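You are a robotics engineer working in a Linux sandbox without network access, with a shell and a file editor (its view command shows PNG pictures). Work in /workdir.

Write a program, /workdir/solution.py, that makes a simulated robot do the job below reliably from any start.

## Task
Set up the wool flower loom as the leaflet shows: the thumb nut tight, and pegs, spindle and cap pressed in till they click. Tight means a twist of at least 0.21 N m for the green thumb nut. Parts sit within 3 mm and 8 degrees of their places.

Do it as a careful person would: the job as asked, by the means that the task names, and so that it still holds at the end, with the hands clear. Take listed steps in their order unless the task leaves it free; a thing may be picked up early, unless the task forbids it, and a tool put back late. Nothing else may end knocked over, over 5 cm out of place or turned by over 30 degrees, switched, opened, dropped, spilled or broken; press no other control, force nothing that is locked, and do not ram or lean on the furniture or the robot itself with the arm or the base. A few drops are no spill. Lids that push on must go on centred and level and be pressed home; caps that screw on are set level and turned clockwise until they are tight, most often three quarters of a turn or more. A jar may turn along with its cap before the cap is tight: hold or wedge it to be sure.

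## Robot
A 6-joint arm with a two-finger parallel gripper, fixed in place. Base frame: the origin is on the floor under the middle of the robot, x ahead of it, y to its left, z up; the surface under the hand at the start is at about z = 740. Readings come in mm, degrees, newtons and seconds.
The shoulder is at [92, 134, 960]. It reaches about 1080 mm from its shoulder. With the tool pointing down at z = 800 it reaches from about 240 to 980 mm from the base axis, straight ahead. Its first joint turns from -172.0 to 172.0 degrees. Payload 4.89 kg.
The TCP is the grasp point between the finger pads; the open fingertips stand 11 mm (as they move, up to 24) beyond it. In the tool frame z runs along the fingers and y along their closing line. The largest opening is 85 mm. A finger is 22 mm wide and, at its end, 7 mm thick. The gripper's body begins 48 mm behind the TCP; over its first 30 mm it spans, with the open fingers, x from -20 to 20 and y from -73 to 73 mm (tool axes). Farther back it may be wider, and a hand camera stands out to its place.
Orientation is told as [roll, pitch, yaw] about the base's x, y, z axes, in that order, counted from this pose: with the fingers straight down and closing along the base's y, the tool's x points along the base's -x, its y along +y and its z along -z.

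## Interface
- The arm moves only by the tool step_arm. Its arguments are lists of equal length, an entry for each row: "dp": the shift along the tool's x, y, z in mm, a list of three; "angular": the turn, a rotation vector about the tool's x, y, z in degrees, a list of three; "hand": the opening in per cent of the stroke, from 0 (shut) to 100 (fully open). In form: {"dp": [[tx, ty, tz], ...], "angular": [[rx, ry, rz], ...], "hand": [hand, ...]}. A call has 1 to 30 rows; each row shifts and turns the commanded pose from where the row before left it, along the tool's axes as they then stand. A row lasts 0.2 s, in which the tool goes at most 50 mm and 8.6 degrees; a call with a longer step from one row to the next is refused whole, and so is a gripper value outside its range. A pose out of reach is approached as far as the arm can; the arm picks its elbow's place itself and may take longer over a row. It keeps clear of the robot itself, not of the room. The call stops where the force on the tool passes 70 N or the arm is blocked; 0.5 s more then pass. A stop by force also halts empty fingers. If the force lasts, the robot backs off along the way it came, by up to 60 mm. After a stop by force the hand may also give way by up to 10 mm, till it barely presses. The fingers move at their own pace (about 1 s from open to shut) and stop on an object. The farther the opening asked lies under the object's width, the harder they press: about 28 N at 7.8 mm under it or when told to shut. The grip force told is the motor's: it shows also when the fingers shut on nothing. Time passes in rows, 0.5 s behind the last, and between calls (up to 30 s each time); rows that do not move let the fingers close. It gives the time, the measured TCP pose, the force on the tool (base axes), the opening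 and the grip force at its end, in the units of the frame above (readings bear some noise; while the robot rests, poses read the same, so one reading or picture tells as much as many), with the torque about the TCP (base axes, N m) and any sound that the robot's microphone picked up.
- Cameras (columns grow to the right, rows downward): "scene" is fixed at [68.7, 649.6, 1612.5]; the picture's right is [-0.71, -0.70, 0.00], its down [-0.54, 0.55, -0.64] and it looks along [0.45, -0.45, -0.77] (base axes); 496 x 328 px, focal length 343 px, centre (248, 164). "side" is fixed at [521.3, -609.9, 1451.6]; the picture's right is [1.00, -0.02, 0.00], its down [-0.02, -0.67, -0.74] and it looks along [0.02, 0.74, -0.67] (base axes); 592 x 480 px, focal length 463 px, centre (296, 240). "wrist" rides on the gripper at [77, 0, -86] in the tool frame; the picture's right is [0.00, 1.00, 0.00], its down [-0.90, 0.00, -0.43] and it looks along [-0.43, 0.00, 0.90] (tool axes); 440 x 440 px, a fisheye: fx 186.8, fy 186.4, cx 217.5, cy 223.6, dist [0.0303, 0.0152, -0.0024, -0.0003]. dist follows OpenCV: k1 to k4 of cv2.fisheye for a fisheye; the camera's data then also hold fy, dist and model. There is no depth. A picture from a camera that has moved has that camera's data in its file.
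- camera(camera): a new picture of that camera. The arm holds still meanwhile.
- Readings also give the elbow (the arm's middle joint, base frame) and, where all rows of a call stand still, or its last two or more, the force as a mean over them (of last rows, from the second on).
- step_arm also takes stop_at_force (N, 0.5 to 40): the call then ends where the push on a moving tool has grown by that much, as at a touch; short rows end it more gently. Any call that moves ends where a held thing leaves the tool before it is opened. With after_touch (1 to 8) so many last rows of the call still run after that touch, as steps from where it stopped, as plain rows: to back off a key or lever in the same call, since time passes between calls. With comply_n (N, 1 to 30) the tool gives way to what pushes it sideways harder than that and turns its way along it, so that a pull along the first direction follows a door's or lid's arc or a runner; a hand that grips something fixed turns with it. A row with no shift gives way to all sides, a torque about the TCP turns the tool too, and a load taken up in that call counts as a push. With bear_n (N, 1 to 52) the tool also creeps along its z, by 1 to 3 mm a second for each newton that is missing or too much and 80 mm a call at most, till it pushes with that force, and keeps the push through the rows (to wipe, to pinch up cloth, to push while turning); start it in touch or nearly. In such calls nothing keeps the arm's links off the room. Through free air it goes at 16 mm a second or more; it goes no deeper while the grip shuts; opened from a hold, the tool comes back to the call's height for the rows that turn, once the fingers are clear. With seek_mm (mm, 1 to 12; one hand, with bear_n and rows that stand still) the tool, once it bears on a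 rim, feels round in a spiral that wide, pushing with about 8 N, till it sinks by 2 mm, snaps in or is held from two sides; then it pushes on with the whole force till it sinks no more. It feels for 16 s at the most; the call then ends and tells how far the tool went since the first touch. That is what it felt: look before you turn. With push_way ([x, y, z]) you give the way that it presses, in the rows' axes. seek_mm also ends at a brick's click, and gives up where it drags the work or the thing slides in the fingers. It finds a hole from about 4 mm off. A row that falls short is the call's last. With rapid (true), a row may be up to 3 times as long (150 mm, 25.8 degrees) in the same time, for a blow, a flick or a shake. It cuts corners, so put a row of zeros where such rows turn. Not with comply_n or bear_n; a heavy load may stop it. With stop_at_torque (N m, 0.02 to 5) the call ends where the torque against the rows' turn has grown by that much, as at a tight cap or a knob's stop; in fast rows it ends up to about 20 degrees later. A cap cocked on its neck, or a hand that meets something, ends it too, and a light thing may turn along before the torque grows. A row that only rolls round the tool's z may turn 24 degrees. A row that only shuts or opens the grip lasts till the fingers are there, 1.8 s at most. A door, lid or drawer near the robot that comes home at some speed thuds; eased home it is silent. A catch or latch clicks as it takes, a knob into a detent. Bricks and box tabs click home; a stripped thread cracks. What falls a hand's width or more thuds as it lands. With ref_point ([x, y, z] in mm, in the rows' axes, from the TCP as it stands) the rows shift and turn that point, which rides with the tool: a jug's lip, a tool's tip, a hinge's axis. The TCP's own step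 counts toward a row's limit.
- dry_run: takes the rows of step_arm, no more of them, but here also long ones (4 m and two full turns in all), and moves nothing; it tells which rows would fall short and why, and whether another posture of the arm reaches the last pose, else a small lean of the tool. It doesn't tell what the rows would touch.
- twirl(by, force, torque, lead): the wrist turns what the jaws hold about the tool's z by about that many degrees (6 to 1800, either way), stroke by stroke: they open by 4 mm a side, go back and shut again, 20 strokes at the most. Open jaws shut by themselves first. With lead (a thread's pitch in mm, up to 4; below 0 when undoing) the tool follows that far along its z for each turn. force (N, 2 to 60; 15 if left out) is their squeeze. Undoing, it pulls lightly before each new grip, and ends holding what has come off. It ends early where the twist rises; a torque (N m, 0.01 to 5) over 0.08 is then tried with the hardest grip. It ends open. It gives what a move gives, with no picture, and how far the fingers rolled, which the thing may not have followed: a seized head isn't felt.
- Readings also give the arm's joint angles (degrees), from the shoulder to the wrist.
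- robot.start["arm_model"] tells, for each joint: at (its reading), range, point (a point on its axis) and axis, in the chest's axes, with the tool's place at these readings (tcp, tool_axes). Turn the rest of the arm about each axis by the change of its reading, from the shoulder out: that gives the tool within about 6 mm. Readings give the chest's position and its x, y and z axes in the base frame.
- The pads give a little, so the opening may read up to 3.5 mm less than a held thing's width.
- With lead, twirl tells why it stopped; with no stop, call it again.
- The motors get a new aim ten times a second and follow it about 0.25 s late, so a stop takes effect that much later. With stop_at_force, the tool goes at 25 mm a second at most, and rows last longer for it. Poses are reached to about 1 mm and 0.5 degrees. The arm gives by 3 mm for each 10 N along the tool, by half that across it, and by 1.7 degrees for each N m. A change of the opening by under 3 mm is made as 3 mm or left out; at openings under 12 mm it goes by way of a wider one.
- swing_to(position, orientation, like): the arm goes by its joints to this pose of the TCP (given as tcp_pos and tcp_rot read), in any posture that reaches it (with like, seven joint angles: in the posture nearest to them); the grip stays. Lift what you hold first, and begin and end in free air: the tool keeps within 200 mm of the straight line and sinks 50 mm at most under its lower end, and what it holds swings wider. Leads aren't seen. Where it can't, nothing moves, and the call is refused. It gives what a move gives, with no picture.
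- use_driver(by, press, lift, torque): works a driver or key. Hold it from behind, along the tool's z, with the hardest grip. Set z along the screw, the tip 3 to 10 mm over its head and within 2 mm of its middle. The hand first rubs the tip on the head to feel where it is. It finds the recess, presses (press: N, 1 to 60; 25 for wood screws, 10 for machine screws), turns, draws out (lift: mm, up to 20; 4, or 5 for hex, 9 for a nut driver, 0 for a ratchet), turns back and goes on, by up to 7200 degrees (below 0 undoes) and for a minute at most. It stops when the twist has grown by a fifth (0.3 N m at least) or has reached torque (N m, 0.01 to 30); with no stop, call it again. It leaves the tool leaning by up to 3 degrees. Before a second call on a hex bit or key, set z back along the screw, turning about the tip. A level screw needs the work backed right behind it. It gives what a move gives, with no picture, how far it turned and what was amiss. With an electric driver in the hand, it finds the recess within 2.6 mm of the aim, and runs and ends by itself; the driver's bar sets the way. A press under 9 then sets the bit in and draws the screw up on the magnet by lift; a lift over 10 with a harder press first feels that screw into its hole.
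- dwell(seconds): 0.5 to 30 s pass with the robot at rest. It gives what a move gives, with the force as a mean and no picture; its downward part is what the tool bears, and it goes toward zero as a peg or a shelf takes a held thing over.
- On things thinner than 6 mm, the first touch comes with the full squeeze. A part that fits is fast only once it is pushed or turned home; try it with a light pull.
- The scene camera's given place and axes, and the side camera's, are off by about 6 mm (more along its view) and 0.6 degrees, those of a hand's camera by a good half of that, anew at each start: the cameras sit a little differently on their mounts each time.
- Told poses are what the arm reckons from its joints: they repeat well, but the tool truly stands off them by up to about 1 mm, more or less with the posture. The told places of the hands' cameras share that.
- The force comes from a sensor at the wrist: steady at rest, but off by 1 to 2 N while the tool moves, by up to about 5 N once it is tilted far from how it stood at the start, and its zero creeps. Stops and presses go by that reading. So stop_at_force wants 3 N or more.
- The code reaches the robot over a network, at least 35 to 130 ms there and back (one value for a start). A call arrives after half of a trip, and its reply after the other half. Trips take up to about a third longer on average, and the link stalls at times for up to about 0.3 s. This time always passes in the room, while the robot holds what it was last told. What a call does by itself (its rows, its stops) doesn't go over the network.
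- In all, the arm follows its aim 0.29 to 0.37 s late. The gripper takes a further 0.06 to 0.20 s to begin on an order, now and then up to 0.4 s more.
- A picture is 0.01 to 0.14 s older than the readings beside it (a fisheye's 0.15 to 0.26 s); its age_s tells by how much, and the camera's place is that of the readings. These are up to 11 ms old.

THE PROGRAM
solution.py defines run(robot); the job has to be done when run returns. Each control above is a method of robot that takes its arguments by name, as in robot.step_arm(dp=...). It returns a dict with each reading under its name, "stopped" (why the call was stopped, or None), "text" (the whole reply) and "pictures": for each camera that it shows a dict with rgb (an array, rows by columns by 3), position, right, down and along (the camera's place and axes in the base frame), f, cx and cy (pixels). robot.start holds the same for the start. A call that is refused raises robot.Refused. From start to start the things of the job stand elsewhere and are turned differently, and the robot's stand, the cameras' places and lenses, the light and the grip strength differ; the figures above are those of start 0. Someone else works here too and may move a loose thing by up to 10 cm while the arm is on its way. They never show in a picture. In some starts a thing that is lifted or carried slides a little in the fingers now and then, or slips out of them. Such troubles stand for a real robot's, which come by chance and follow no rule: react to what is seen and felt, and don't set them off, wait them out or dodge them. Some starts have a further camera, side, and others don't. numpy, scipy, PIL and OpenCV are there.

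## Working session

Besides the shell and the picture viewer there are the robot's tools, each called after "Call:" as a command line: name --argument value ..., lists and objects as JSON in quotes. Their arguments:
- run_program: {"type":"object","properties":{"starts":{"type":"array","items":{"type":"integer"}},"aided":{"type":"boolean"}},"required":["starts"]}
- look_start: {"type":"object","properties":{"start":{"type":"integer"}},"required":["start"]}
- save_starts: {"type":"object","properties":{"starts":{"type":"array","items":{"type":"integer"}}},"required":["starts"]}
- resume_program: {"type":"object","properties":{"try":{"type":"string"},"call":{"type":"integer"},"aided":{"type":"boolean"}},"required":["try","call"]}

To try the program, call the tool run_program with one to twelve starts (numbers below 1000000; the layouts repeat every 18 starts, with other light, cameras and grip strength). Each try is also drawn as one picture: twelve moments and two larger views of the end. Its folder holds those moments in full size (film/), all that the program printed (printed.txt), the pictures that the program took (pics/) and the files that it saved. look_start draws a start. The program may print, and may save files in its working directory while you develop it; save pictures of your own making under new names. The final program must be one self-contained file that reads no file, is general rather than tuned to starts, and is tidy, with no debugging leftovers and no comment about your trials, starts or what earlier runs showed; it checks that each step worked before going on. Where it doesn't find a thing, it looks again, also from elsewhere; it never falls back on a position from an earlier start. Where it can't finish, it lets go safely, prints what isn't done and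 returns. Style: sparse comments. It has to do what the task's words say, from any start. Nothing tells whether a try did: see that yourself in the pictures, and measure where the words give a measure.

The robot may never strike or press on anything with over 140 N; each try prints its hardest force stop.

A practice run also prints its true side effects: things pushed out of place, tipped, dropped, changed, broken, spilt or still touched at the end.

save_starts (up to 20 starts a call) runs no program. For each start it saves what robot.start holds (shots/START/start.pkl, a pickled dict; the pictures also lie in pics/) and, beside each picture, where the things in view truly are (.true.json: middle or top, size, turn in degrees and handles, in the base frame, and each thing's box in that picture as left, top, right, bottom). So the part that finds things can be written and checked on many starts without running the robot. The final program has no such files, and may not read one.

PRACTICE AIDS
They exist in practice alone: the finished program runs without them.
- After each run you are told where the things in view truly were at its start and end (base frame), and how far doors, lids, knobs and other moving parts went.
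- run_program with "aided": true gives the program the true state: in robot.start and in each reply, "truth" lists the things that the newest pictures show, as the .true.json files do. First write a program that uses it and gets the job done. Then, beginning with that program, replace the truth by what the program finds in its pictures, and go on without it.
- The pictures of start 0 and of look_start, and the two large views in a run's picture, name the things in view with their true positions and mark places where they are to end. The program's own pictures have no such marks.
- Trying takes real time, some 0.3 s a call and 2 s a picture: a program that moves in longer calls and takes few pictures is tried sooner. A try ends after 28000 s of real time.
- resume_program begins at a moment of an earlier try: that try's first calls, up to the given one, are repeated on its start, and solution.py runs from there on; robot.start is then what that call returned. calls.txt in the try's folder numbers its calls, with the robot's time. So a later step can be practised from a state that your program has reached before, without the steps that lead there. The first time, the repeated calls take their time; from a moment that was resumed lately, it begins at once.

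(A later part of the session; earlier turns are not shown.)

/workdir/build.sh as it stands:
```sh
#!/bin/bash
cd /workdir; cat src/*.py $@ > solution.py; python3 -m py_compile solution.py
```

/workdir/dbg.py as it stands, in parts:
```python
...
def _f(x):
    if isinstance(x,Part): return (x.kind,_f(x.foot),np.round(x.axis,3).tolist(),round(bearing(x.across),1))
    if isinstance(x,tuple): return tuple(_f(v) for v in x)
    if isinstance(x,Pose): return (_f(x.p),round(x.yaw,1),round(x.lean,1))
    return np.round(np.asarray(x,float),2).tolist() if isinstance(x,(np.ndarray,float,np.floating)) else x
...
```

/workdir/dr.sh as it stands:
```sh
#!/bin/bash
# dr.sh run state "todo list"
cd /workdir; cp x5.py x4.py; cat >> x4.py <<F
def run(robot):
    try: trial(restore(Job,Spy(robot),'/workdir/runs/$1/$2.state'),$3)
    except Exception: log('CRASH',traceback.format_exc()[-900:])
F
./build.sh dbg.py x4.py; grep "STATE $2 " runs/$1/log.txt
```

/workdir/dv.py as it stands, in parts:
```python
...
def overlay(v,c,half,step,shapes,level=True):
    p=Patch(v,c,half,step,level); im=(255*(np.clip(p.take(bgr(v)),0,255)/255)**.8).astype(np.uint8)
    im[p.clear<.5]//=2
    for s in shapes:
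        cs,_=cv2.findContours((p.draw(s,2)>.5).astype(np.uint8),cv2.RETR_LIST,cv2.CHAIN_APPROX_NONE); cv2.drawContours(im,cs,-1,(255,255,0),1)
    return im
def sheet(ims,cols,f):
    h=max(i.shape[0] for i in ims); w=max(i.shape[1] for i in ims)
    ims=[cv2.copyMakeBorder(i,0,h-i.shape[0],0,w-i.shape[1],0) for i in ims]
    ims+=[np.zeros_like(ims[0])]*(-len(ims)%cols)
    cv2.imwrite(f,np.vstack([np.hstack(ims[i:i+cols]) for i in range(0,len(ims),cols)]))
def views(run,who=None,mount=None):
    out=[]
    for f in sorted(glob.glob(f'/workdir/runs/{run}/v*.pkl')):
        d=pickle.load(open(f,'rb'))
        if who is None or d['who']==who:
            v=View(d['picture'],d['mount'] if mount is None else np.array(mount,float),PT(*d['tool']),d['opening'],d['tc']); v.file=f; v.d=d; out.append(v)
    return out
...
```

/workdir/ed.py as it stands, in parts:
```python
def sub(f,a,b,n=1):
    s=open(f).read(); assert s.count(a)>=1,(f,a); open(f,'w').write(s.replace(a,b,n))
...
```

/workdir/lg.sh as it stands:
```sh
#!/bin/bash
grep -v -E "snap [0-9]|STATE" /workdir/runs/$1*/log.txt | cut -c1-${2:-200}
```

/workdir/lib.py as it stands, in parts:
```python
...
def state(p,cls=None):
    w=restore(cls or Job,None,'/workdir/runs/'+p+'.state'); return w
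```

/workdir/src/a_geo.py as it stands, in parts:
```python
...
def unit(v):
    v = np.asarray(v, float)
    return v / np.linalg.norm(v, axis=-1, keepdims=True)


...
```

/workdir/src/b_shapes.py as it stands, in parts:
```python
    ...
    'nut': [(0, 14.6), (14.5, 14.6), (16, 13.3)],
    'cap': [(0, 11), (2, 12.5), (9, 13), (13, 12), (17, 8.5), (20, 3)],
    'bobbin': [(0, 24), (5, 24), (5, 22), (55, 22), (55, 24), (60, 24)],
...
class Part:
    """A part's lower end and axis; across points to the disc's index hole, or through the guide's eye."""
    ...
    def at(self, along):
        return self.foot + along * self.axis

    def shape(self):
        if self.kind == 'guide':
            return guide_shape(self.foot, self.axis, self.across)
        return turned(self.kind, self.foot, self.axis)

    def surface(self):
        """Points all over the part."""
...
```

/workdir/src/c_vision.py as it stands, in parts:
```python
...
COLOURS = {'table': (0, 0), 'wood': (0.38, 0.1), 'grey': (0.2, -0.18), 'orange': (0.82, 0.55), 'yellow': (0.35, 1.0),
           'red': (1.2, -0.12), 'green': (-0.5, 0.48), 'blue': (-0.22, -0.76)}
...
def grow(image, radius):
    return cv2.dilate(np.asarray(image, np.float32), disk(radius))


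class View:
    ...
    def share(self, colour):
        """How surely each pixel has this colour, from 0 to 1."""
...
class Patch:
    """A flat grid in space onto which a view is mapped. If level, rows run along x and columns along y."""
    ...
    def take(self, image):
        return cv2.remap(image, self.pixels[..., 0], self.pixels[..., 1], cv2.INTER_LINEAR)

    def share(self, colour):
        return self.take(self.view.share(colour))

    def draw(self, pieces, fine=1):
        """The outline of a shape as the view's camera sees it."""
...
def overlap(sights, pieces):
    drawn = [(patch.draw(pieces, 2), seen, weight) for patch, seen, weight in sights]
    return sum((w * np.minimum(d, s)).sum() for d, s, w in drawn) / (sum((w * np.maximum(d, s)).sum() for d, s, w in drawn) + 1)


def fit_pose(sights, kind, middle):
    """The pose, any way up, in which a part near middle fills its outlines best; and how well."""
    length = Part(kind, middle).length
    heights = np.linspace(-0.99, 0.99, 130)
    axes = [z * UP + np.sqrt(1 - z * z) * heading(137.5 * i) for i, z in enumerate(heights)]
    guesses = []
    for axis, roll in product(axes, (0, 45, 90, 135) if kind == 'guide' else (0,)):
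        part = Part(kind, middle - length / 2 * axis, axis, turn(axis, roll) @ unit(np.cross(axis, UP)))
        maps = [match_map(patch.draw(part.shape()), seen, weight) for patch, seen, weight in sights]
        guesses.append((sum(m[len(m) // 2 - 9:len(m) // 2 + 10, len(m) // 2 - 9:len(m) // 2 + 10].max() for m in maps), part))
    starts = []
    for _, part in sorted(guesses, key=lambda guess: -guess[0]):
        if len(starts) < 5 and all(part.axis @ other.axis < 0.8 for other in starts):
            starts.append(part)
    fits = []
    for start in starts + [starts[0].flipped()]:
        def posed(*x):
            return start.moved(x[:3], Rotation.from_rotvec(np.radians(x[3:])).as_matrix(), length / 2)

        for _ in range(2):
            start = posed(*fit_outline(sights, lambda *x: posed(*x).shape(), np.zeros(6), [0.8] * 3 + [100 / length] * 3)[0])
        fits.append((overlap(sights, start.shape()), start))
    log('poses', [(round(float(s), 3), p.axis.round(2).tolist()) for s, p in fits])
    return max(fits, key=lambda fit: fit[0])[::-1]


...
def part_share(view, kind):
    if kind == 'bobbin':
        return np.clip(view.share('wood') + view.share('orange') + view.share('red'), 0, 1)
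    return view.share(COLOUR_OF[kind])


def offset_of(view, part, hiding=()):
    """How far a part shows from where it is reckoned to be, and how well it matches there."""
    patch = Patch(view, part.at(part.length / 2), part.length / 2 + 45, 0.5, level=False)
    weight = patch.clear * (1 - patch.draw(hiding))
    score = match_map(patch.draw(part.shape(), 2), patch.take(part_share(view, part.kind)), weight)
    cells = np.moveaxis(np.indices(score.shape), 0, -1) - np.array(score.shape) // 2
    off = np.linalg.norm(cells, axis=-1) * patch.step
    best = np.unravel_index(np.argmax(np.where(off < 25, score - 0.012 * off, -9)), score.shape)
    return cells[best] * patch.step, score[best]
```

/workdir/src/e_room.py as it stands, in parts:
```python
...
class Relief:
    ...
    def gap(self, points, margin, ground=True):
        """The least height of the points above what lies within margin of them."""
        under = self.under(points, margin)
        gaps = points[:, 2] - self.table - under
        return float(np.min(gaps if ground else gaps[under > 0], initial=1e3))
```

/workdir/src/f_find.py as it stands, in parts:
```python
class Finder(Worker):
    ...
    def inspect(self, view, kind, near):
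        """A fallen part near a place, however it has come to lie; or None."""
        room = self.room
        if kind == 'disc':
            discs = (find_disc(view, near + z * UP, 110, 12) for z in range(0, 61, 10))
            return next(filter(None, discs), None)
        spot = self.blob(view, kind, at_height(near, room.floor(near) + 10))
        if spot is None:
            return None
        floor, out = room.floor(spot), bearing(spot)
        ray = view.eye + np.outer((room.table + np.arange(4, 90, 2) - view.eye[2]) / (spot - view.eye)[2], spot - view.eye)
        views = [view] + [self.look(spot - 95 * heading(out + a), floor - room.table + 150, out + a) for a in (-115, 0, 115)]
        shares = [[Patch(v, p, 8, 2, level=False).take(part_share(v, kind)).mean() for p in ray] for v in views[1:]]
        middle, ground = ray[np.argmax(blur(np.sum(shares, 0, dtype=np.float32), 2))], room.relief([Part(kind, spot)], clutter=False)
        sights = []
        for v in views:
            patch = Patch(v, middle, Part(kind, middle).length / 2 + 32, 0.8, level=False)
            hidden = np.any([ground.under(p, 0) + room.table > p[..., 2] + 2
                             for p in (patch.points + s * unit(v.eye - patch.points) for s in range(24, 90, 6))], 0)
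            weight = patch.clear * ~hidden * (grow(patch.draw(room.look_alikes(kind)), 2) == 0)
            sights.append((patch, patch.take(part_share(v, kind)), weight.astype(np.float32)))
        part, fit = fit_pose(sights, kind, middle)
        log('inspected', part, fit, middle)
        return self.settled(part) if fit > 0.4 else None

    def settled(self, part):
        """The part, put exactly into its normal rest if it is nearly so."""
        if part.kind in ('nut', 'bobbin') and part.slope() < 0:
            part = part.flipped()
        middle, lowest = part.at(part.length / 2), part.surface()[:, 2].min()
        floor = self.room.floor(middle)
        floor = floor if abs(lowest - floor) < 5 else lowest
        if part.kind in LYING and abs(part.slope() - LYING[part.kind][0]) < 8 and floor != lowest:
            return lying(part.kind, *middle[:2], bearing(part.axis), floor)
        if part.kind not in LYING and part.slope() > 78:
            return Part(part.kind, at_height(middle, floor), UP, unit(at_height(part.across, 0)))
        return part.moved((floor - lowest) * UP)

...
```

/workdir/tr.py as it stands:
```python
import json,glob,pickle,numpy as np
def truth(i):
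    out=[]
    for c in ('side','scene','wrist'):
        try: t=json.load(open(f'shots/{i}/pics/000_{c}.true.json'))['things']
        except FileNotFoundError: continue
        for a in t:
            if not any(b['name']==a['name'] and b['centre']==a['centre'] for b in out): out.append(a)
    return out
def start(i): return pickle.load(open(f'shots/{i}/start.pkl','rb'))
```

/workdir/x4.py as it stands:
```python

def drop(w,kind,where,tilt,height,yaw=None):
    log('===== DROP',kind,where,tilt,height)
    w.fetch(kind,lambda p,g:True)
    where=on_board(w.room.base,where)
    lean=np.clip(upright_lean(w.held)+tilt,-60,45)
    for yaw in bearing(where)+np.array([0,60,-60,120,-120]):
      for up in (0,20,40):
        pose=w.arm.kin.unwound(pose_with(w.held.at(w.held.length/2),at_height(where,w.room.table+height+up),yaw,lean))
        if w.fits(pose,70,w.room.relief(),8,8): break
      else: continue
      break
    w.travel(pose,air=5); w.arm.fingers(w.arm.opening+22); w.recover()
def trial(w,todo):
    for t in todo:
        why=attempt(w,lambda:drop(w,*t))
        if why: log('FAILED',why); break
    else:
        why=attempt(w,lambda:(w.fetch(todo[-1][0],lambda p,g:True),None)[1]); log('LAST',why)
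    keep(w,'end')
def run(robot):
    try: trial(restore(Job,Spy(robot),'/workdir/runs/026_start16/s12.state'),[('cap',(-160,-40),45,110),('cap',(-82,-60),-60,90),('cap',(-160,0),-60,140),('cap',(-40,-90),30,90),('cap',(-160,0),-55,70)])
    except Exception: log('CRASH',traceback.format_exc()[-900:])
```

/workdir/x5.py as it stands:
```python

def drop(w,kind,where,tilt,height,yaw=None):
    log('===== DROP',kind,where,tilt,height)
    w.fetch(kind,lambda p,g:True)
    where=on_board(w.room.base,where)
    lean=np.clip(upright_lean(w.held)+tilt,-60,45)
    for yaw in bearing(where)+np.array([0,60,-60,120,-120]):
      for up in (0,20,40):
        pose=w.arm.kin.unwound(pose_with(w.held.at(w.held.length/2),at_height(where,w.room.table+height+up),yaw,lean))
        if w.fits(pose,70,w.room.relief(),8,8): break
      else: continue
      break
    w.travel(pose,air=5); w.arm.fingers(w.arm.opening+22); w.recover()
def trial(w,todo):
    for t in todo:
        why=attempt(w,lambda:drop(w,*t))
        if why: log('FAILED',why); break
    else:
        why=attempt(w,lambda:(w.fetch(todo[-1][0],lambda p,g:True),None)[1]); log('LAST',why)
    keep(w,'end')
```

```bash
cd /workdir && ./lg.sh 027 220; cat lib.py
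```

```text
[427] ===== DROP cap (-160, -40) 45 110
[429] found cap 0.85 [741.69, 120.55] 0.96 739.9
[429] fetch ('cap', [741.69, 120.55, 739.9], [0.0, 0.0, 1.0], 0.0) True None (9.23, 0.0, 42, 26)
[431] still cap [0.0, -0.5] 0.8
[435] gripped cap 26 25.9 39.8 [-0.19, -0.05, -0.12]
[441] ===== DROP cap (-82, -60) -60 90
[449] poses [(0.889, [-0.82, -0.47, -0.31]), (0.894, [0.14, 0.66, 0.74]), (0.909, [-0.02, 0.01, 1.0]), (0.891, [0.49, -0.8, -0.35]), (0.908, [-0.02, 0.0, 1.0]), (0.882, [0.76, 0.61, 0.23])]
[449] inspected ('cap', [497.32, 218.89, 739.75], [-0.025, 0.011, 1.0], -138.0) 0.91 [497.0, 216.87, 743.9]
[449] fetch ('cap', [497.07, 219.0, 739.9], [0.0, 0.0, 1.0], -138.0) True None (23.78, 0.0, 42, 26)
[451] still cap [0.0, 0.0] 0.8
[455] gripped cap 26 25.9 39.8 [0.13, -0.4, 0.28]
[461] ===== DROP cap (-160, 0) -60 140
[469] poses [(0.876, [-0.35, 0.67, -0.65]), (0.846, [0.63, -0.14, 0.76]), (0.843, [-0.41, -0.28, 0.87]), (0.84, [0.83, 0.38, 0.4]), (0.846, [0.55, 0.4, 0.73]), (0.846, [0.63, -0.11, 0.77])]
[469] inspected ('cap', [485.37, 265.75, 757.64], [-0.349, 0.671, -0.654], -30.7) 0.88 [481.4, 270.5, 751.9]
[469] fetch ('cap', [485.37, 265.75, 757.48], [-0.349, 0.671, -0.654], -30.7) False 30.87 (0.0, -10.0, 38, 26)
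[471] still cap [0.0, -0.5] 0.83
[475] gripped cap 26 25.6 39.9 [-0.07, 0.87, 0.92]
[489] poses [(0.89, [-0.46, 0.89, 0.03]), (0.839, [0.35, -0.87, -0.33]), (0.84, [0.35, -0.88, -0.33]), (0.89, [-0.46, 0.89, 0.03]), (0.89, [-0.46, 0.89, 0.03]), (0.839, [0.36, -0.87, -0.33])]
[489] inspected ('cap', [486.7, 271.76, 752.14], [-0.458, 0.888, 0.028], 27.4) 0.89 [482.61, 279.57, 751.9]
[489] fetch ('cap', [486.7, 271.76, 752.64], [-0.458, 0.888, 0.028], 27.4) False -58.4 (-180.0, 30.0, 38, 26)
[491] still cap [-0.5, -0.5] 0.85
[496] gripped cap 26 25.6 40.1 [1.17, 1.31, 3.55]
[513] poses [(0.898, [-0.1, 0.07, 0.99]), (0.878, [-0.88, 0.25, 0.39]), (0.887, [-0.62, -0.12, 0.77]), (0.885, [0.47, -0.79, -0.39]), (0.885, [-0.14, 0.58, 0.8]), (0.899, [-0.0, 0.01, -1.0])]
[513] inspected ('cap', [518.24, 280.79, 754.14], [-0.002, 0.006, -1.0], -127.6) 0.9 [518.13, 280.93, 743.9]
[513] fetch ('cap', [518.24, 280.79, 754.14], [-0.002, 0.006, -1.0], -127.6) False -59.68 (-203.8, 30.0, 38, 26)
[516] still cap [0.5, 0.0] 0.8
[517] MISSED the hand met something on its way down to the cap
[527] poses [(0.895, [-0.0, 0.01, 1.0]), (0.886, [-0.61, -0.15, 0.77]), (0.874, [-0.0, -0.98, -0.21]), (0.883, [-0.06, 0.6, 0.8]), (0.871, [0.65, 0.71, 0.26]), (0.898, [0.0, -0.0, -1.0])]
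[527] inspected ('cap', [518.36, 280.79, 753.87], [0.003, -0.005, -1.0], -3.3) 0.9 [518.5, 280.77, 743.9]
[527] fetch ('cap', [518.36, 280.79, 753.87], [0.003, -0.005, -1.0], -3.3) False -59.86 (114.94, 30.0, 38, 26)
[529] still cap [0.5, 0.0] 0.71
[530] MISSED the hand met something on its way down to the cap
[540] poses [(0.898, [-0.04, 0.1, 0.99]), (0.886, [-0.5, -0.2, 0.84]), (0.885, [-0.14, 0.6, 0.79]), (0.875, [0.68, 0.67, 0.29]), (0.871, [0.06, -0.98, -0.21]), (0.898, [0.07, -0.02, -1.0])]
[540] inspected ('cap', [517.82, 281.06, 753.87], [0.075, -0.017, -0.997], -99.6) 0.9 [518.38, 280.92, 743.9]
[540] fetch ('cap', [517.82, 281.06, 753.87], [0.075, -0.017, -0.997], -99.6) False -59.14 (101.27, 30.0, 38, 26)
[542] still cap [0.0, 0.0] 0.7
[543] MISSED the hand met something on its way down to the cap
[553] poses [(0.905, [-0.07, 0.1, 0.99]), (0.891, [-0.06, 0.57, 0.82]), (0.89, [-0.54, -0.15, 0.83]), (0.887, [0.43, -0.8, -0.41]), (0.881, [-0.71, 0.63, 0.31]), (0.905, [0.03, -0.01, -1.0])]
[553] inspected ('cap', [518.17, 280.97, 753.73], [0.026, -0.006, -1.0], -12.7) 0.9 [518.36, 281.16, 743.9]
[553] fetch ('cap', [518.17, 280.97, 753.73], [0.026, -0.006, -1.0], -12.7) False -59.68 (102.15, 30.0, 38, 26)
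[555] still cap [0.0, 0.0] 0.74
[556] MISSED the hand met something on its way down to the cap
[566] poses [(0.897, [-0.03, -0.06, 1.0]), (0.889, [-0.05, 0.61, 0.79]), (0.878, [0.02, -1.0, 0.09]), (0.888, [-0.47, -0.14, 0.87]), (0.878, [0.64, 0.72, 0.28]), (0.901, [0.0, 0.02, -1.0])]
[566] inspected ('cap', [518.26, 280.76, 753.99], [0.004, 0.017, -1.0], -129.1) 0.9 [518.32, 280.8, 743.9]
[566] fetch ('cap', [518.26, 280.76, 753.99], [0.004, 0.017, -1.0], -129.1) False -59.03 (-169.84, 30.0, 38, 26)
[569] still cap [0.5, 0.0] 0.79
[570] MISSED the hand met something on its way down to the cap
[580] poses [(0.897, [0.11, 0.01, 0.99]), (0.887, [-0.61, -0.16, 0.78]), (0.882, [-0.03, 0.59, 0.8]), (0.873, [0.69, 0.67, 0.27]), (0.875, [-0.0, -0.98, -0.22]), (0.897, [-0.02, -0.01, -1.0])]
[580] inspected ('cap', [518.37, 280.81, 754.0], [-0.019, -0.012, -1.0], -102.6) 0.9 [518.42, 280.74, 743.9]
[580] fetch ('cap', [518.37, 280.81, 754.0], [-0.019, -0.012, -1.0], -102.6) False -58.85 (206.77, 30.0, 38, 26)
[582] still cap [1.0, -0.5] 0.7
[583] MISSED the hand met something on its way down to the cap
[593] poses [(0.897, [-0.08, 0.09, 0.99]), (0.885, [-0.08, 0.59, 0.8]), (0.885, [-0.6, -0.16, 0.78]), (0.873, [0.05, -0.97, -0.22]), (0.884, [0.45, -0.81, -0.37]), (0.9, [0.01, 0.03, -1.0])]
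[593] inspected ('cap', [518.36, 280.54, 753.87], [0.009, 0.029, -1.0], -122.4) 0.9 [518.51, 280.87, 743.9]
[593] fetch ('cap', [518.36, 280.54, 753.87], [0.009, 0.029, -1.0], -122.4) False -58.35 (-164.66, 30.0, 38, 26)
[596] still cap [0.5, -0.5] 0.79
[597] MISSED the hand met something on its way down to the cap
[607] poses [(0.9, [0.01, 0.13, 0.99]), (0.887, [-0.02, 0.58, 0.82]), (0.89, [-0.57, -0.15, 0.81]), (0.884, [0.48, -0.78, -0.4]), (0.875, [-0.02, -0.98, -0.21]), (0.903, [0.02, -0.04, -1.0])]
[607] inspected ('cap', [518.16, 281.16, 753.56], [0.017, -0.043, -0.999], -15.7) 0.9 [518.4, 281.0, 743.9]
[607] fetch ('cap', [518.16, 281.16, 753.56], [0.017, -0.043, -0.999], -15.7) False -59.69 (96.53, 30.0, 38, 26)
[609] still cap [1.0, -0.5] 0.71
[610] MISSED the hand met something on its way down to the cap
[620] poses [(0.891, [0.01, 0.11, 0.99]), (0.882, [-0.66, -0.16, 0.73]), (0.873, [0.01, -0.97, -0.23]), (0.879, [-0.13, 0.58, 0.8]), (0.867, [-0.63, -0.69, -0.36]), (0.895, [0.02, -0.01, -1.0])]
[620] inspected ('cap', [518.22, 280.99, 754.03], [0.022, -0.011, -1.0], -4.4) 0.9 [518.52, 281.1, 743.9]
[620] fetch ('cap', [518.22, 280.99, 754.03], [0.022, -0.011, -1.0], -4.4) False -59.4 (115.36, 30.0, 38, 26)
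[622] still cap [0.0, -0.5] 0.7
[623] MISSED the hand met something on its way down to the cap
[633] poses [(0.902, [-0.02, 0.13, 0.99]), (0.889, [-0.12, 0.58, 0.8]), (0.891, [-0.61, -0.13, 0.78]), (0.885, [0.42, -0.82, -0.39]), (0.874, [0.71, 0.65, 0.26]), (0.903, [0.0, -0.01, -1.0])]
[633] inspected ('cap', [518.36, 280.99, 753.93], [0.001, -0.014, -1.0], -20.7) 0.9 [518.59, 281.17, 743.9]
[633] fetch ('cap', [518.36, 280.99, 753.93], [0.001, -0.014, -1.0], -20.7) False -59.33 (145.61, 30.0, 38, 26)
[635] still cap [0.5, -0.5] 0.71
[636] MISSED the hand met something on its way down to the cap
[646] poses [(0.901, [-0.02, 0.12, 0.99]), (0.891, [-0.62, -0.12, 0.77]), (0.89, [-0.09, 0.59, 0.8]), (0.879, [-0.87, 0.38, 0.31]), (0.876, [0.04, -0.98, -0.21]), (0.903, [-0.02, -0.03, -1.0])]
[646] inspected ('cap', [518.45, 281.09, 753.88], [-0.016, -0.028, -0.999], 34.1) 0.9 [518.61, 281.04, 743.9]
[646] fetch ('cap', [518.45, 281.09, 753.88], [-0.016, -0.028, -0.999], 34.1) False -58.41 (148.14, 30.0, 38, 26)
[648] still cap [1.0, 0.0] 0.72
[649] MISSED the hand met something on its way down to the cap
[659] poses [(0.897, [0.02, 0.06, 1.0]), (0.886, [-0.06, 0.6, 0.8]), (0.885, [-0.57, -0.15, 0.81]), (0.871, [0.01, -0.98, -0.22]), (0.873, [-0.74, -0.57, -0.36]), (0.9, [0.05, 0.02, -1.0])]
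[659] inspected ('cap', [517.93, 280.87, 753.86], [0.054, 0.016, -0.998], -127.5) 0.9 [518.39, 281.05, 743.9]
[659] fetch ('cap', [517.93, 280.87, 753.86], [0.054, 0.016, -0.998], -127.5) False -59.31 (102.32, 30.0, 38, 26)
[661] still cap [0.5, 0.5] 0.66
[662] MISSED the hand met something on its way down to the cap
[664] FAULT the cap could not be taken
[666] ===== DROP cap (-160, 0) -60 140
[674] poses [(0.9, [-0.07, 0.04, 1.0]), (0.887, [-0.12, 0.59, 0.8]), (0.877, [0.07, -0.97, -0.23]), (0.886, [-0.5, -0.17, 0.85]), (0.884, [0.43, -0.82, -0.38]), (0.9, [0.01, 0.04, -1.0])]
[674] inspected ('cap', [518.85, 280.63, 739.7], [-0.065, 0.037, 0.997], -150.7) 0.9 [518.37, 280.98, 743.9]
[674] fetch ('cap', [518.2, 281.0, 739.9], [0.0, 0.0, 1.0], -150.7) True None (28.47, 0.0, 42, 26)
[676] still cap [0.0, -0.5] 0.8
[680] gripped cap 26 25.9 40.2 [0.2, -0.0, 0.28]
[686] ===== DROP cap (-40, -90) 30 90
[732] FAULT the cap is not found
[734] ===== DROP cap (-40, -90) 30 90
[776] FAULT the cap is not found
[778] ===== DROP cap (-40, -90) 30 90
[824] FAULT the cap is not found
[826] ===== DROP cap (-40, -90) 30 90
[870] FAULT the cap is not found
[872] ===== DROP cap (-40, -90) 30 90
[915] FAULT the cap is not found
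[917] FAILED the cap is not found
import glob
for _f in sorted(glob.glob('/workdir/src/*.py')): exec(compile(open(_f).read(),_f,'exec'))
exec(open('/workdir/dv.py').read())
from tr import *
np.set_printoptions(precision=2,suppress=True,linewidth=160)
import sys
exec(open('/workdir/dbg.py').read().replace("Worker.snap=snap",""))
def log(*a): print(*[_f(x) for x in a])
def state(p,cls=None):
    w=restore(cls or Job,None,'/workdir/runs/'+p+'.state'); return w
```

View /workdir/runs/027_start16/film.png

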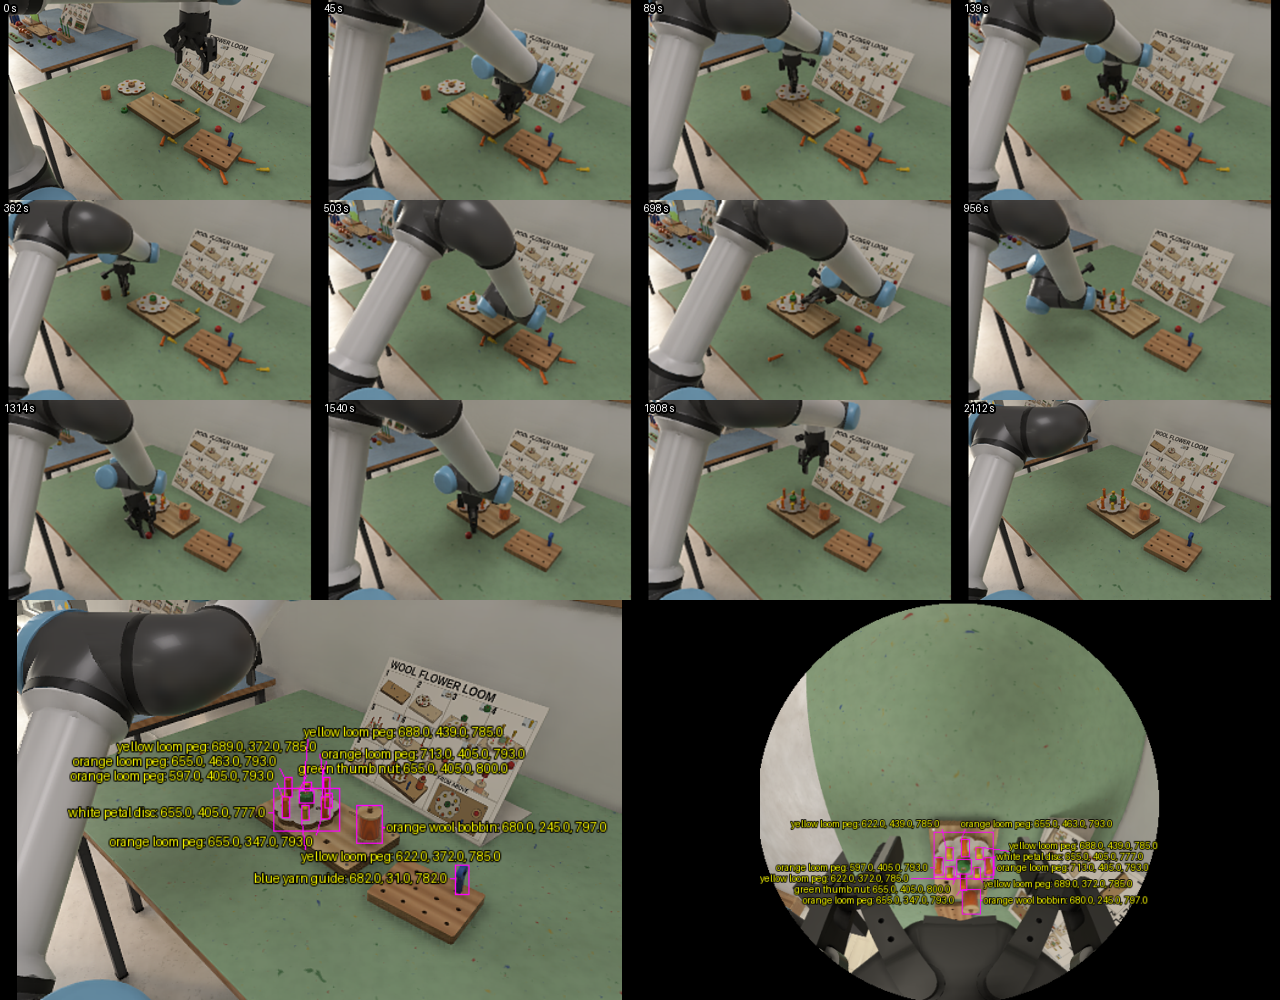

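```bash
cd /workdir && cat dv.py; grep -n "snap" runs/027_start16/log.txt | sed -n 1,40p | tr '\n' ';'
```

```text
import pickle,glob
def L(f,m,tc=None):
    d=pickle.load(open(f,'rb'))
    pic=d['pictures']['wrist'] if 'pictures' in d else d['picture']
    if 'tool' in d: return View(pic,np.array(m,float),PT(*d['tool']),d['opening'],tc)
    return mk(pic,m,85,tc)
def mk(pic,m=np.zeros(6),op=85,tc=None):
    A=np.array([pic[k] for k in ('right','down','along')]); T=np.array([[0,1,0],[-.9028,0,-.43],[-.43,0,.9028]])
    R=A.T@T; p=np.array(pic['position'])-R@[77.3,0,-85.7]
    return View(pic,np.array(m,float),PT(p,R),op,tc)
def bgr(v): return np.ascontiguousarray(v.rgb[...,::-1])
def flat(v,c,u,w,size,s,grid=5,gamma=.8):
    size=np.broadcast_to(size,2)
    X,Y=np.meshgrid((np.arange(int(size[0]*s))+.5)/s-size[0]/2,(np.arange(int(size[1]*s))+.5)/s-size[1]/2)
    P=np.array(c,float)+X[...,None]*np.array(u)+Y[...,None]*np.array(w)
    uv=v.project(P).astype(np.float32); im=cv2.remap(bgr(v),uv[...,0],uv[...,1],cv2.INTER_CUBIC)
    im=(255*(np.clip(im,0,255)/255)**gamma).astype(np.uint8)
    if grid:
      for i in np.arange(-int(size[0]/2/grid),size[0]/2/grid):
        for j in np.arange(-int(size[1]/2/grid),size[1]/2/grid):
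            cv2.circle(im,(int((i*grid+size[0]/2)*s),int((j*grid+size[1]/2)*s)),2 if i==0 or j==0 else 1,(255,255,0) if (i%2==0 and j%2==0) else (255,0,0),-1)
    return im
def face(v,c,size,s,**k):
    a=unit(np.array(c)-v.eye); u=unit(np.cross(a,UP)); return flat(v,c,u,np.cross(a,u),size,s,**k)
def top(v,c,size,s,**k): return flat(v,c,[0,1,0],[1,0,0],size,s,**k)
def overlay(v,c,half,step,shapes,level=True):
    p=Patch(v,c,half,step,level); im=(255*(np.clip(p.take(bgr(v)),0,255)/255)**.8).astype(np.uint8)
    im[p.clear<.5]//=2
    for s in shapes:
        cs,_=cv2.findContours((p.draw(s,2)>.5).astype(np.uint8),cv2.RETR_LIST,cv2.CHAIN_APPROX_NONE); cv2.drawContours(im,cs,-1,(255,255,0),1)
    return im
def sheet(ims,cols,f):
    h=max(i.shape[0] for i in ims); w=max(i.shape[1] for i in ims)
    ims=[cv2.copyMakeBorder(i,0,h-i.shape[0],0,w-i.shape[1],0) for i in ims]
    ims+=[np.zeros_like(ims[0])]*(-len(ims)%cols)
    cv2.imwrite(f,np.vstack([np.hstack(ims[i:i+cols]) for i in range(0,len(ims),cols)]))
def views(run,who=None,mount=None):
    out=[]
    for f in sorted(glob.glob(f'/workdir/runs/{run}/v*.pkl')):
        d=pickle.load(open(f,'rb'))
        if who is None or d['who']==who:
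            v=View(d['picture'],d['mount'] if mount is None else np.array(mount,float),PT(*d['tool']),d['opening'],d['tc']); v.file=f; v.d=d; out.append(v)
    return out
class FakeRobot:
    def __init__(s): s.start=start(0)
def room_pic(room,vs,scale=1):
    ims=[room.mosaic(vs,lambda v:v.rgb[...,c],room.table)[1] for c in (2,1,0)]
    patch=room.mosaic(vs[:1],lambda v:v.light,room.table)[0]
    im=(255*(np.clip(np.dstack(ims),0,255)/255)**.8).astype(np.uint8)
    h=room.relief().grown[0][tuple(np.moveaxis(cells_of(patch.points),-1,0))]
    e=(cv2.morphologyEx(h,cv2.MORPH_GRADIENT,np.ones((2,2)))>1)
    im[e]=(255,0,255)
    return cv2.resize(im,None,fx=scale,fy=scale)
def PT(p,R):
    yaw=bearing(R[:,1])-90
    return Pose(p,yaw,np.degrees(np.arctan2(R[:,2]@heading(yaw),-R[2,2])),R)
2:[429] snap 1 look;5:[431] snap 2 descend;9:[443] snap 3 look;10:[445] snap 4 look;11:[447] snap 5 look;12:[449] snap 6 look;16:[451] snap 7 descend;20:[463] snap 8 look;21:[465] snap 9 look;22:[467] snap 10 look;23:[469] snap 11 look;27:[471] snap 12 descend;30:[482] snap 13 look;31:[484] snap 14 look;32:[487] snap 15 look;33:[489] snap 16 look;37:[491] snap 17 descend;40:[505] snap 18 look;41:[509] snap 19 look;42:[511] snap 20 look;43:[513] snap 21 look;47:[516] snap 22 descend;50:[521] snap 23 look;51:[523] snap 24 look;52:[525] snap 25 look;53:[527] snap 26 look;57:[529] snap 27 descend;60:[534] snap 28 look;61:[536] snap 29 look;62:[538] snap 30 look;63:[540] snap 31 look;67:[542] snap 32 descend;70:[547] snap 33 look;71:[549] snap 34 look;72:[551] snap 35 look;73:[553] snap 36 look;77:[555] snap 37 descend;80:[560] snap 38 look;81:[562] snap 39 look;82:[564] snap 40 look;
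```

```bash
cd /workdir && cat > t7.py <<'E'
from lib import *
vs=views('027_start16')
ims=[]
for idx,part in (((3,4,5,6,7),Part('cap',[497.07,219,739.9])),((8,9,10,11,12),Part('cap',[485.37, 265.75, 757.64], unit([-0.349, 0.671, -0.654]))),((13,14,15,16,17),Part('cap',[486.7, 271.76, 752.14], unit([-0.458, 0.888, 0.028]))),((18,19,20,21,22),Part('cap',[518.2,281,739.9]))):
    for i in idx:
        ims.append(overlay(vs[i-1],part.at(10),24,0.18,[part.shape()],False))
sheet(ims,5,'v/a.png')
E
python3 t7.py
```

```text
(no output)
```

View /workdir/v/a.png

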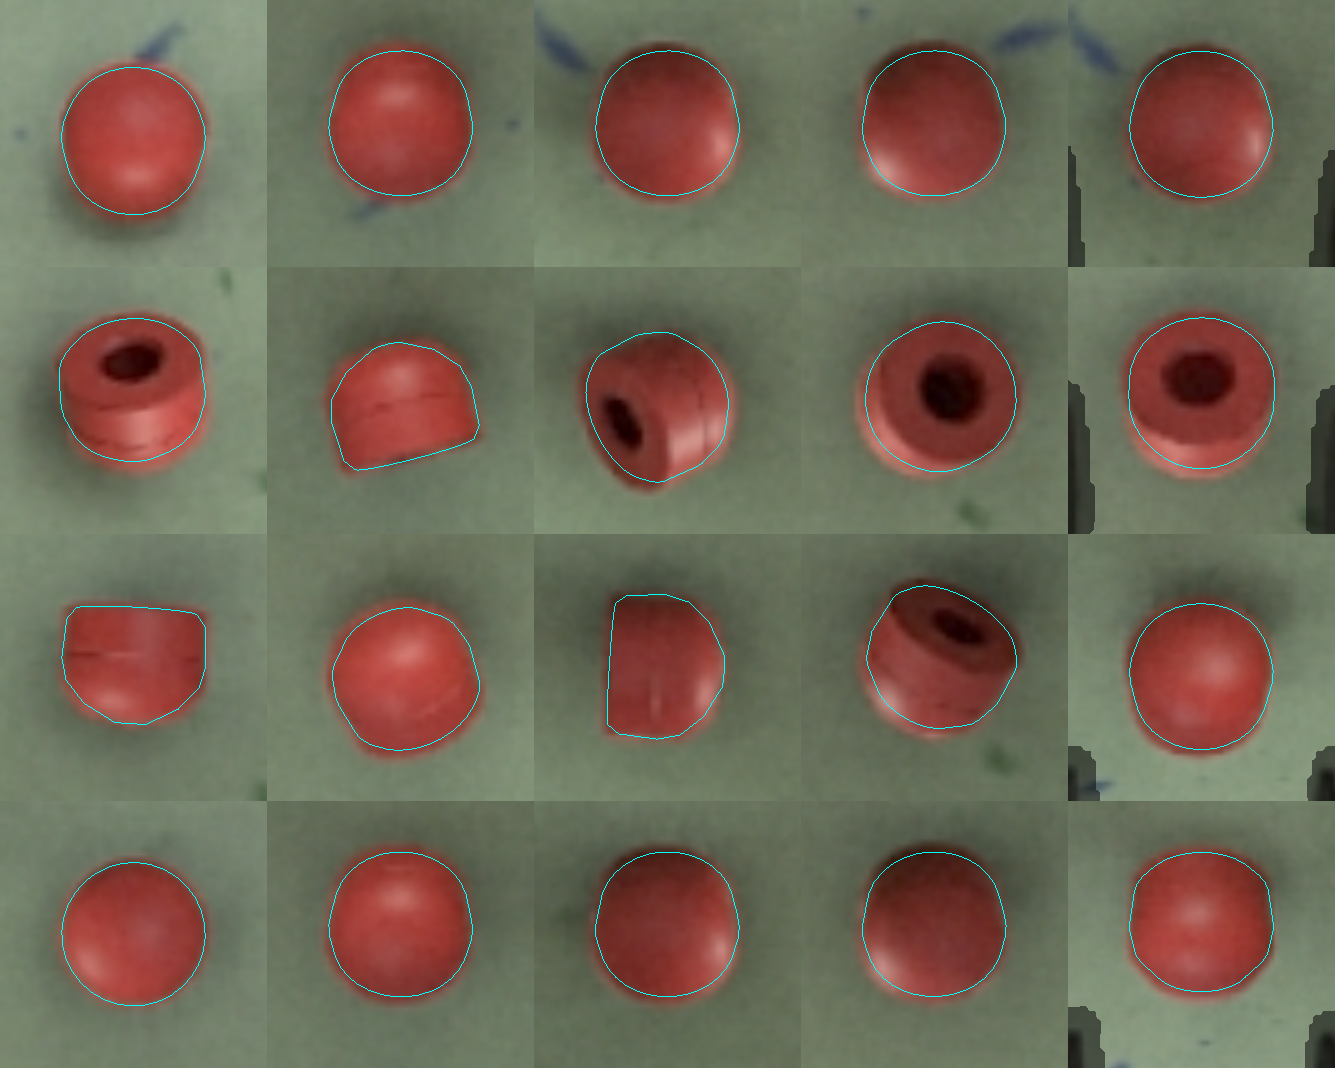

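```bash
cd /workdir && cat ed.py; cat > e1.py <<'E'
from ed import *
sub('src/b_shapes.py',"'cap': [(0, 11), (2, 12.5), (9, 13), (13, 12), (17, 8.5), (20, 3)]","'cap': [(0, 13), (10, 13), (14, 12), (17, 9.3), (19, 5.7), (20, 1.5)]")
sub('src/c_vision.py','''def fit_pose(sights, kind, middle):
    """The pose, any way up, in which a part near middle fills its outlines best; and how well."""''','''def fit_pose(sights, kind, middle, ground):
    """The pose, any way up, in which a part near middle fills its outlines best and rests on the ground; and how well."""''')
sub('src/c_vision.py',"fits.append((overlap(sights, start.shape()), start))","fits.append((overlap(sights, start.shape()) - 0.008 * min(abs(ground.gap(start.surface(), 0)), 8), start))")
sub('src/f_find.py',"fit_pose(sights, kind, middle)","fit_pose(sights, kind, middle, ground)")
sub('src/f_find.py',"floor = floor if abs(lowest - floor) < 5 else lowest","floor = floor if abs(lowest - floor) < 5 else max(lowest, self.room.table)")
E
python3 e1.py
cat > t7.py <<'E'
from lib import *
vs=views('027_start16')
w=state('026_start16/s12')
import time
for first,near in ((3,[497,219,740]),(8,[485,265,740]),(13,[486,271,740]),(18,[518,281,740]),(23,[518,281,740]),(28,[518,281,740])):
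    it=iter(vs[first:first+3]); w.look=lambda *a:next(it)
    t=time.time(); print(_f(w.inspect(vs[first-1],'cap',np.array(near,float))),time.time()-t)
E
sed -i 's/^from lib import \*/from lib import *\nfrom lib import _f/' t7.py; python3 t7.py
```

```text
def sub(f,a,b,n=1):
    s=open(f).read(); assert s.count(a)>=1,(f,a); open(f,'w').write(s.replace(a,b,n))
def cut(f,a,b,new):
    s=open(f).read(); i=s.index(a); j=s.index(b,i) if b else len(s); open(f,'w').write(s[:i]+new+s[j:])
poses [(0.824, [0.05, 0.76, 0.65]), (0.817, [0.19, 0.98, -0.04]), (0.827, [-0.89, -0.39, -0.23]), (0.818, [-0.7, -0.26, 0.66]), (0.814, [0.85, 0.51, 0.16]), (0.829, [0.02, -0.65, -0.76])]
inspected ('cap', [497.02, 223.47, 752.66], [0.022, -0.651, -0.759], 13.5) 0.83 [497.02, 216.98, 743.9]
('cap', [497.02, 223.47, 758.86], [0.022, -0.651, -0.759], 13.5) 2.3386242389678955
poses [(0.781, [0.37, -0.87, 0.31]), (0.849, [-0.37, 0.71, -0.6]), (0.809, [-0.65, -0.32, 0.69]), (0.814, [-0.98, 0.18, 0.02]), (0.8, [0.22, 0.66, 0.72]), (0.85, [-0.37, 0.72, -0.59])]
inspected ('cap', [485.46, 265.77, 757.23], [-0.367, 0.716, -0.594], -126.6) 0.85 [480.49, 270.52, 749.9]
('cap', [485.46, 265.77, 757.87], [-0.367, 0.716, -0.594], -126.6) 2.2504403591156006
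poses [(0.855, [-0.44, 0.9, 0.04]), (0.804, [0.3, -0.93, -0.23]), (0.855, [-0.44, 0.9, 0.04]), (0.803, [0.22, -0.95, -0.21]), (0.771, [-0.64, -0.35, 0.68]), (0.794, [0.38, -0.92, 0.05])]
inspected ('cap', [486.45, 271.87, 751.6], [-0.44, 0.897, 0.04], 25.4) 0.85 [482.61, 279.57, 751.9]
('cap', [486.45, 271.87, 752.89], [-0.44, 0.897, 0.04], 25.4) 2.346447229385376
poses [(0.797, [-0.97, 0.05, 0.25]), (0.816, [0.04, -0.98, -0.21]), (0.788, [-0.43, 0.85, 0.3]), (0.795, [0.71, 0.68, 0.19]), (0.842, [0.13, -0.12, 0.98]), (0.807, [0.82, -0.48, -0.29])]
inspected ('cap', [517.44, 281.59, 740.27], [0.127, -0.12, 0.985], -18.8) 0.84 [518.13, 280.93, 743.9]
('cap', [518.71, 280.38, 739.9], [0.0, 0.0, 1.0], -18.8) 2.3356642723083496
poses [(0.819, [0.01, -0.98, -0.19]), (0.784, [0.12, 0.99, 0.1]), (0.848, [0.05, -0.1, 0.99]), (0.795, [-0.97, 0.08, 0.23]), (0.802, [-0.7, -0.66, -0.28]), (0.785, [0.12, 0.99, 0.08])]
inspected ('cap', [518.09, 281.38, 740.06], [0.046, -0.096, 0.994], 65.7) 0.85 [518.48, 280.72, 743.9]
('cap', [518.55, 280.42, 739.9], [0.0, 0.0, 1.0], 65.7) 2.2894444465637207
poses [(0.796, [-0.97, 0.11, 0.22]), (0.813, [0.01, -0.98, -0.19]), (0.796, [-0.01, 0.82, 0.57]), (0.791, [0.58, 0.78, 0.24]), (0.802, [-0.75, -0.6, -0.27]), (0.807, [0.72, -0.62, -0.3])]
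inspected ('cap', [518.21, 288.58, 748.63], [0.009, -0.981, -0.195], 176.5) 0.81 [518.26, 280.96, 743.9]
('cap', [518.21, 288.58, 754.6], [0.009, -0.981, -0.195], 176.5) 2.288926362991333
```

```bash
cd /workdir && cat > t8.py <<'E'
from lib import *
from lib import _f
vs=views('027_start16')
ims=[]
for idx,part in (((4,5,6),Part('cap',[497.07,219,739.9])),((9,10,11),Part('cap',[485.37, 265.75, 757.64], unit([-0.349, 0.671, -0.654]))),((14,15,16),Part('cap',[486.7, 271.76, 752.14], unit([-0.458, 0.888, 0.028])))):
    for i in idx:
        v=vs[i-1]; p=Patch(v,part.at(10),24,0.2,False)
        d=p.draw(part.shape(),2); s=p.share('red')
        way=np.array(COLOURS['red']); t=p.take(((v.chroma-v.table_colour)@way/(way@way)).astype(np.float32))
        top=np.median(t[s>0.9]); t2=np.clip(2*t/top-.5,0,1)
        print(d.sum()*.04,s.sum()*.04,t2.sum()*.04,top,s.max(),np.median(s[d>.9]))
        ims.append((np.dstack([d,s,t2])*255).astype(np.uint8))
sheet(ims,3,'v/a.png')
E
python3 t8.py
```

```text
597.7799 548.05145 593.6219 0.9956068 1.0 1.0
597.0688 514.80237 581.7652 0.9481653 1.0 1.0
597.31006 490.38095 571.9217 0.9223851 1.0 1.0
488.26053 456.20227 501.80917 0.9947966 1.0 1.0
592.2792 476.92615 575.84845 0.915511 1.0 0.98555386
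629.5792 556.2589 635.09406 0.9221009 1.0 1.0
589.53955 552.0228 599.99054 0.99766225 1.0 1.0
478.88312 424.44308 480.60297 0.96167886 1.0 1.0
581.32715 490.7328 583.59656 0.9036547 1.0 0.9803362
```

```bash
cd /workdir && cat > e1.py <<'E'
from ed import *
sub('src/c_vision.py','''def offset_of(''','''def silhouette(patch, kind, weight):
    """Where a part shows, its edge halfway between its own colour and that round it."""
    core = (patch.take(part_share(patch.view, kind)) * weight > 0.5).astype(np.float32)
    rim, chroma = grow(core, 2.5 / patch.step), patch.take(patch.view.chroma)
    outside = grow(rim, 3) > rim
    if not core.any() or not outside.any():
        return core
    ground = np.median(chroma[outside], 0)
    way = np.median(chroma[core > 0], 0) - ground
    return np.maximum(core, rim * np.clip(2 * (chroma - ground) @ way / (way @ way + 1e-3) - 0.5, 0, 1)).astype(np.float32)


def offset_of(''')
sub('src/f_find.py',"sights.append((patch, patch.take(part_share(v, kind)), weight.astype(np.float32)))","sights.append((patch, silhouette(patch, kind, weight), weight.astype(np.float32)))")
E
python3 e1.py; python3 t7.py
```

```text
poses [(0.932, [-0.0, -0.06, 1.0]), (0.85, [0.07, 0.7, 0.71]), (0.846, [-0.87, -0.4, -0.29]), (0.857, [-0.58, -0.25, 0.78]), (0.934, [-0.0, -0.05, 1.0]), (0.88, [0.02, 0.03, -1.0])]
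inspected ('cap', [497.19, 219.26, 740.36], [-0.004, -0.048, 0.999], -131.6) 0.93 [497.02, 216.98, 743.9]
('cap', [497.14, 218.78, 739.9], [0.0, 0.0, 1.0], -131.6) 2.2692954540252686
poses [(0.932, [-0.35, 0.67, -0.65]), (0.862, [0.4, -0.53, 0.75]), (0.872, [-0.58, -0.15, 0.8]), (0.881, [0.24, 0.56, 0.79]), (0.865, [-0.97, 0.24, -0.03]), (0.854, [0.36, -0.6, 0.72])]
inspected ('cap', [485.33, 266.37, 757.72], [-0.347, 0.672, -0.654], 48.5) 0.93 [480.49, 270.52, 749.9]
('cap', [485.33, 266.37, 758.13], [-0.347, 0.672, -0.654], 48.5) 2.2551493644714355
poses [(0.923, [-0.48, 0.88, 0.07]), (0.838, [0.37, -0.92, 0.14]), (0.824, [-0.01, 0.83, 0.56]), (0.843, [-0.53, -0.3, 0.79]), (0.823, [0.78, 0.6, 0.17]), (0.839, [0.37, -0.92, 0.14])]
inspected ('cap', [486.68, 272.21, 751.62], [-0.479, 0.875, 0.07], 28.7) 0.92 [482.61, 279.57, 751.9]
('cap', [486.68, 272.21, 752.87], [-0.479, 0.875, 0.07], 28.7) 2.3020365238189697
poses [(0.933, [0.04, -0.08, 1.0]), (0.839, [-0.65, -0.33, 0.69]), (0.844, [-0.85, -0.43, -0.31]), (0.836, [0.08, 0.65, 0.76]), (0.833, [0.05, -0.99, 0.16]), (0.88, [-0.01, 0.04, -1.0])]
inspected ('cap', [518.01, 281.4, 740.58], [0.041, -0.077, 0.996], -132.6) 0.93 [518.13, 280.93, 743.9]
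('cap', [518.43, 280.63, 739.9], [0.0, 0.0, 1.0], -132.6) 2.2214748859405518
poses [(0.93, [0.06, -0.08, 0.99]), (0.929, [-0.04, -0.1, 0.99]), (0.929, [0.06, -0.09, 0.99]), (0.837, [0.08, 0.64, 0.76]), (0.84, [0.08, 0.95, -0.29]), (0.879, [-0.0, 0.02, -1.0])]
inspected ('cap', [517.99, 281.33, 740.42], [0.062, -0.085, 0.994], -2.7) 0.93 [518.48, 280.72, 743.9]
('cap', [518.61, 280.48, 739.9], [0.0, 0.0, 1.0], -2.7) 2.2667019367218018
poses [(0.929, [0.05, -0.1, 0.99]), (0.833, [0.04, 0.69, 0.73]), (0.839, [-0.64, -0.31, 0.7]), (0.843, [0.08, 0.96, -0.28]), (0.836, [-0.84, -0.44, -0.33]), (0.878, [0.01, 0.05, -1.0])]
inspected ('cap', [518.0, 281.66, 740.29], [0.052, -0.104, 0.993], -172.7) 0.93 [518.26, 280.96, 743.9]
('cap', [518.52, 280.62, 739.9], [0.0, 0.0, 1.0], -172.7) 2.369046926498413
```

```bash
cd /workdir && ./dr.sh 026_start16 s1 "[('nut',(-170,-40),45,70),('nut',(-170,-40),-60,60),('nut',(-170,0),-60,100),('nut',(-40,20),0,60),('nut',(-82,-60),-30,45),('nut',(-170,0),-58,25)]"
```

```text
[50] STATE s1 call 50
```

Call:
resume_program --try "026_start16" --call 50

```text
start 16: the program ran to its end; ended at 428 s after 149 calls; force stops 0; side effects: loom nut is still touched; picture: runs/028_start16/film.png
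truly, at the start (base frame, mm): white petal disc middle [701.0, 616.0, 755.0], turned 164.0 degrees; orange wool bobbin middle [558.0, 626.0, 770.0], turned -159.0 degrees; blue yarn guide middle [682.0, 31.0, 782.0], turned -82.0 degrees; green thumb nut middle [552.0, 479.0, 748.0], turned -131.0 degrees; orange loom peg middle [558.0, -32.0, 747.0], turned 139.0 degrees; orange loom peg middle [539.0, 223.0, 747.0], turned 33.0 degrees; orange loom peg middle [673.0, -48.0, 747.0], turned -148.0 degrees; orange loom peg middle [556.0, 41.0, 747.0], turned -174.0 degrees; yellow loom peg middle [763.0, 436.0, 747.0], turned 152.0 degrees; yellow loom peg middle [564.0, 198.0, 747.0], turned -151.0 degrees; yellow loom peg middle [677.0, -104.0, 747.0], turned 61.0 degrees; yellow loom peg middle [785.0, 258.0, 747.0], turned 86.0 degrees; wooden spindle middle [765.0, 379.0, 750.0], turned -165.0 degrees; red spindle cap middle [742.0, 120.0, 750.0], turned 158.0 degrees; peg block middle [635.0, 67.0, 750.0], turned -82.0 degrees
truly, at the end (base frame, mm): white petal disc middle [655.0, 405.0, 777.0], turned -90.0 degrees; orange wool bobbin middle [558.0, 626.0, 770.0], turned -159.0 degrees; blue yarn guide middle [682.0, 31.0, 782.0], turned -82.0 degrees; green thumb nut middle [512.0, 383.0, 770.0], turned -109.0 degrees; orange loom peg middle [558.0, -32.0, 747.0], turned 139.0 degrees; orange loom peg middle [539.0, 223.0, 747.0], turned 33.0 degrees; orange loom peg middle [673.0, -48.0, 747.0], turned -148.0 degrees; orange loom peg middle [556.0, 41.0, 747.0], turned -174.0 degrees; yellow loom peg middle [763.0, 436.0, 747.0], turned 152.0 degrees; yellow loom peg middle [564.0, 198.0, 747.0], turned -151.0 degrees; yellow loom peg middle [677.0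, -104.0, 747.0], turned 61.0 degrees; yellow loom peg middle [785.0, 258.0, 747.0], turned 86.0 degrees; wooden spindle middle [765.0, 379.0, 750.0], turned -165.0 degrees; red spindle cap middle [742.0, 120.0, 750.0], turned 158.0 degrees; peg block middle [635.0, 67.0, 750.0], turned -82.0 degrees; leaflet middle [949.0, 286.0, 873.0], turned -94.0 degrees
```

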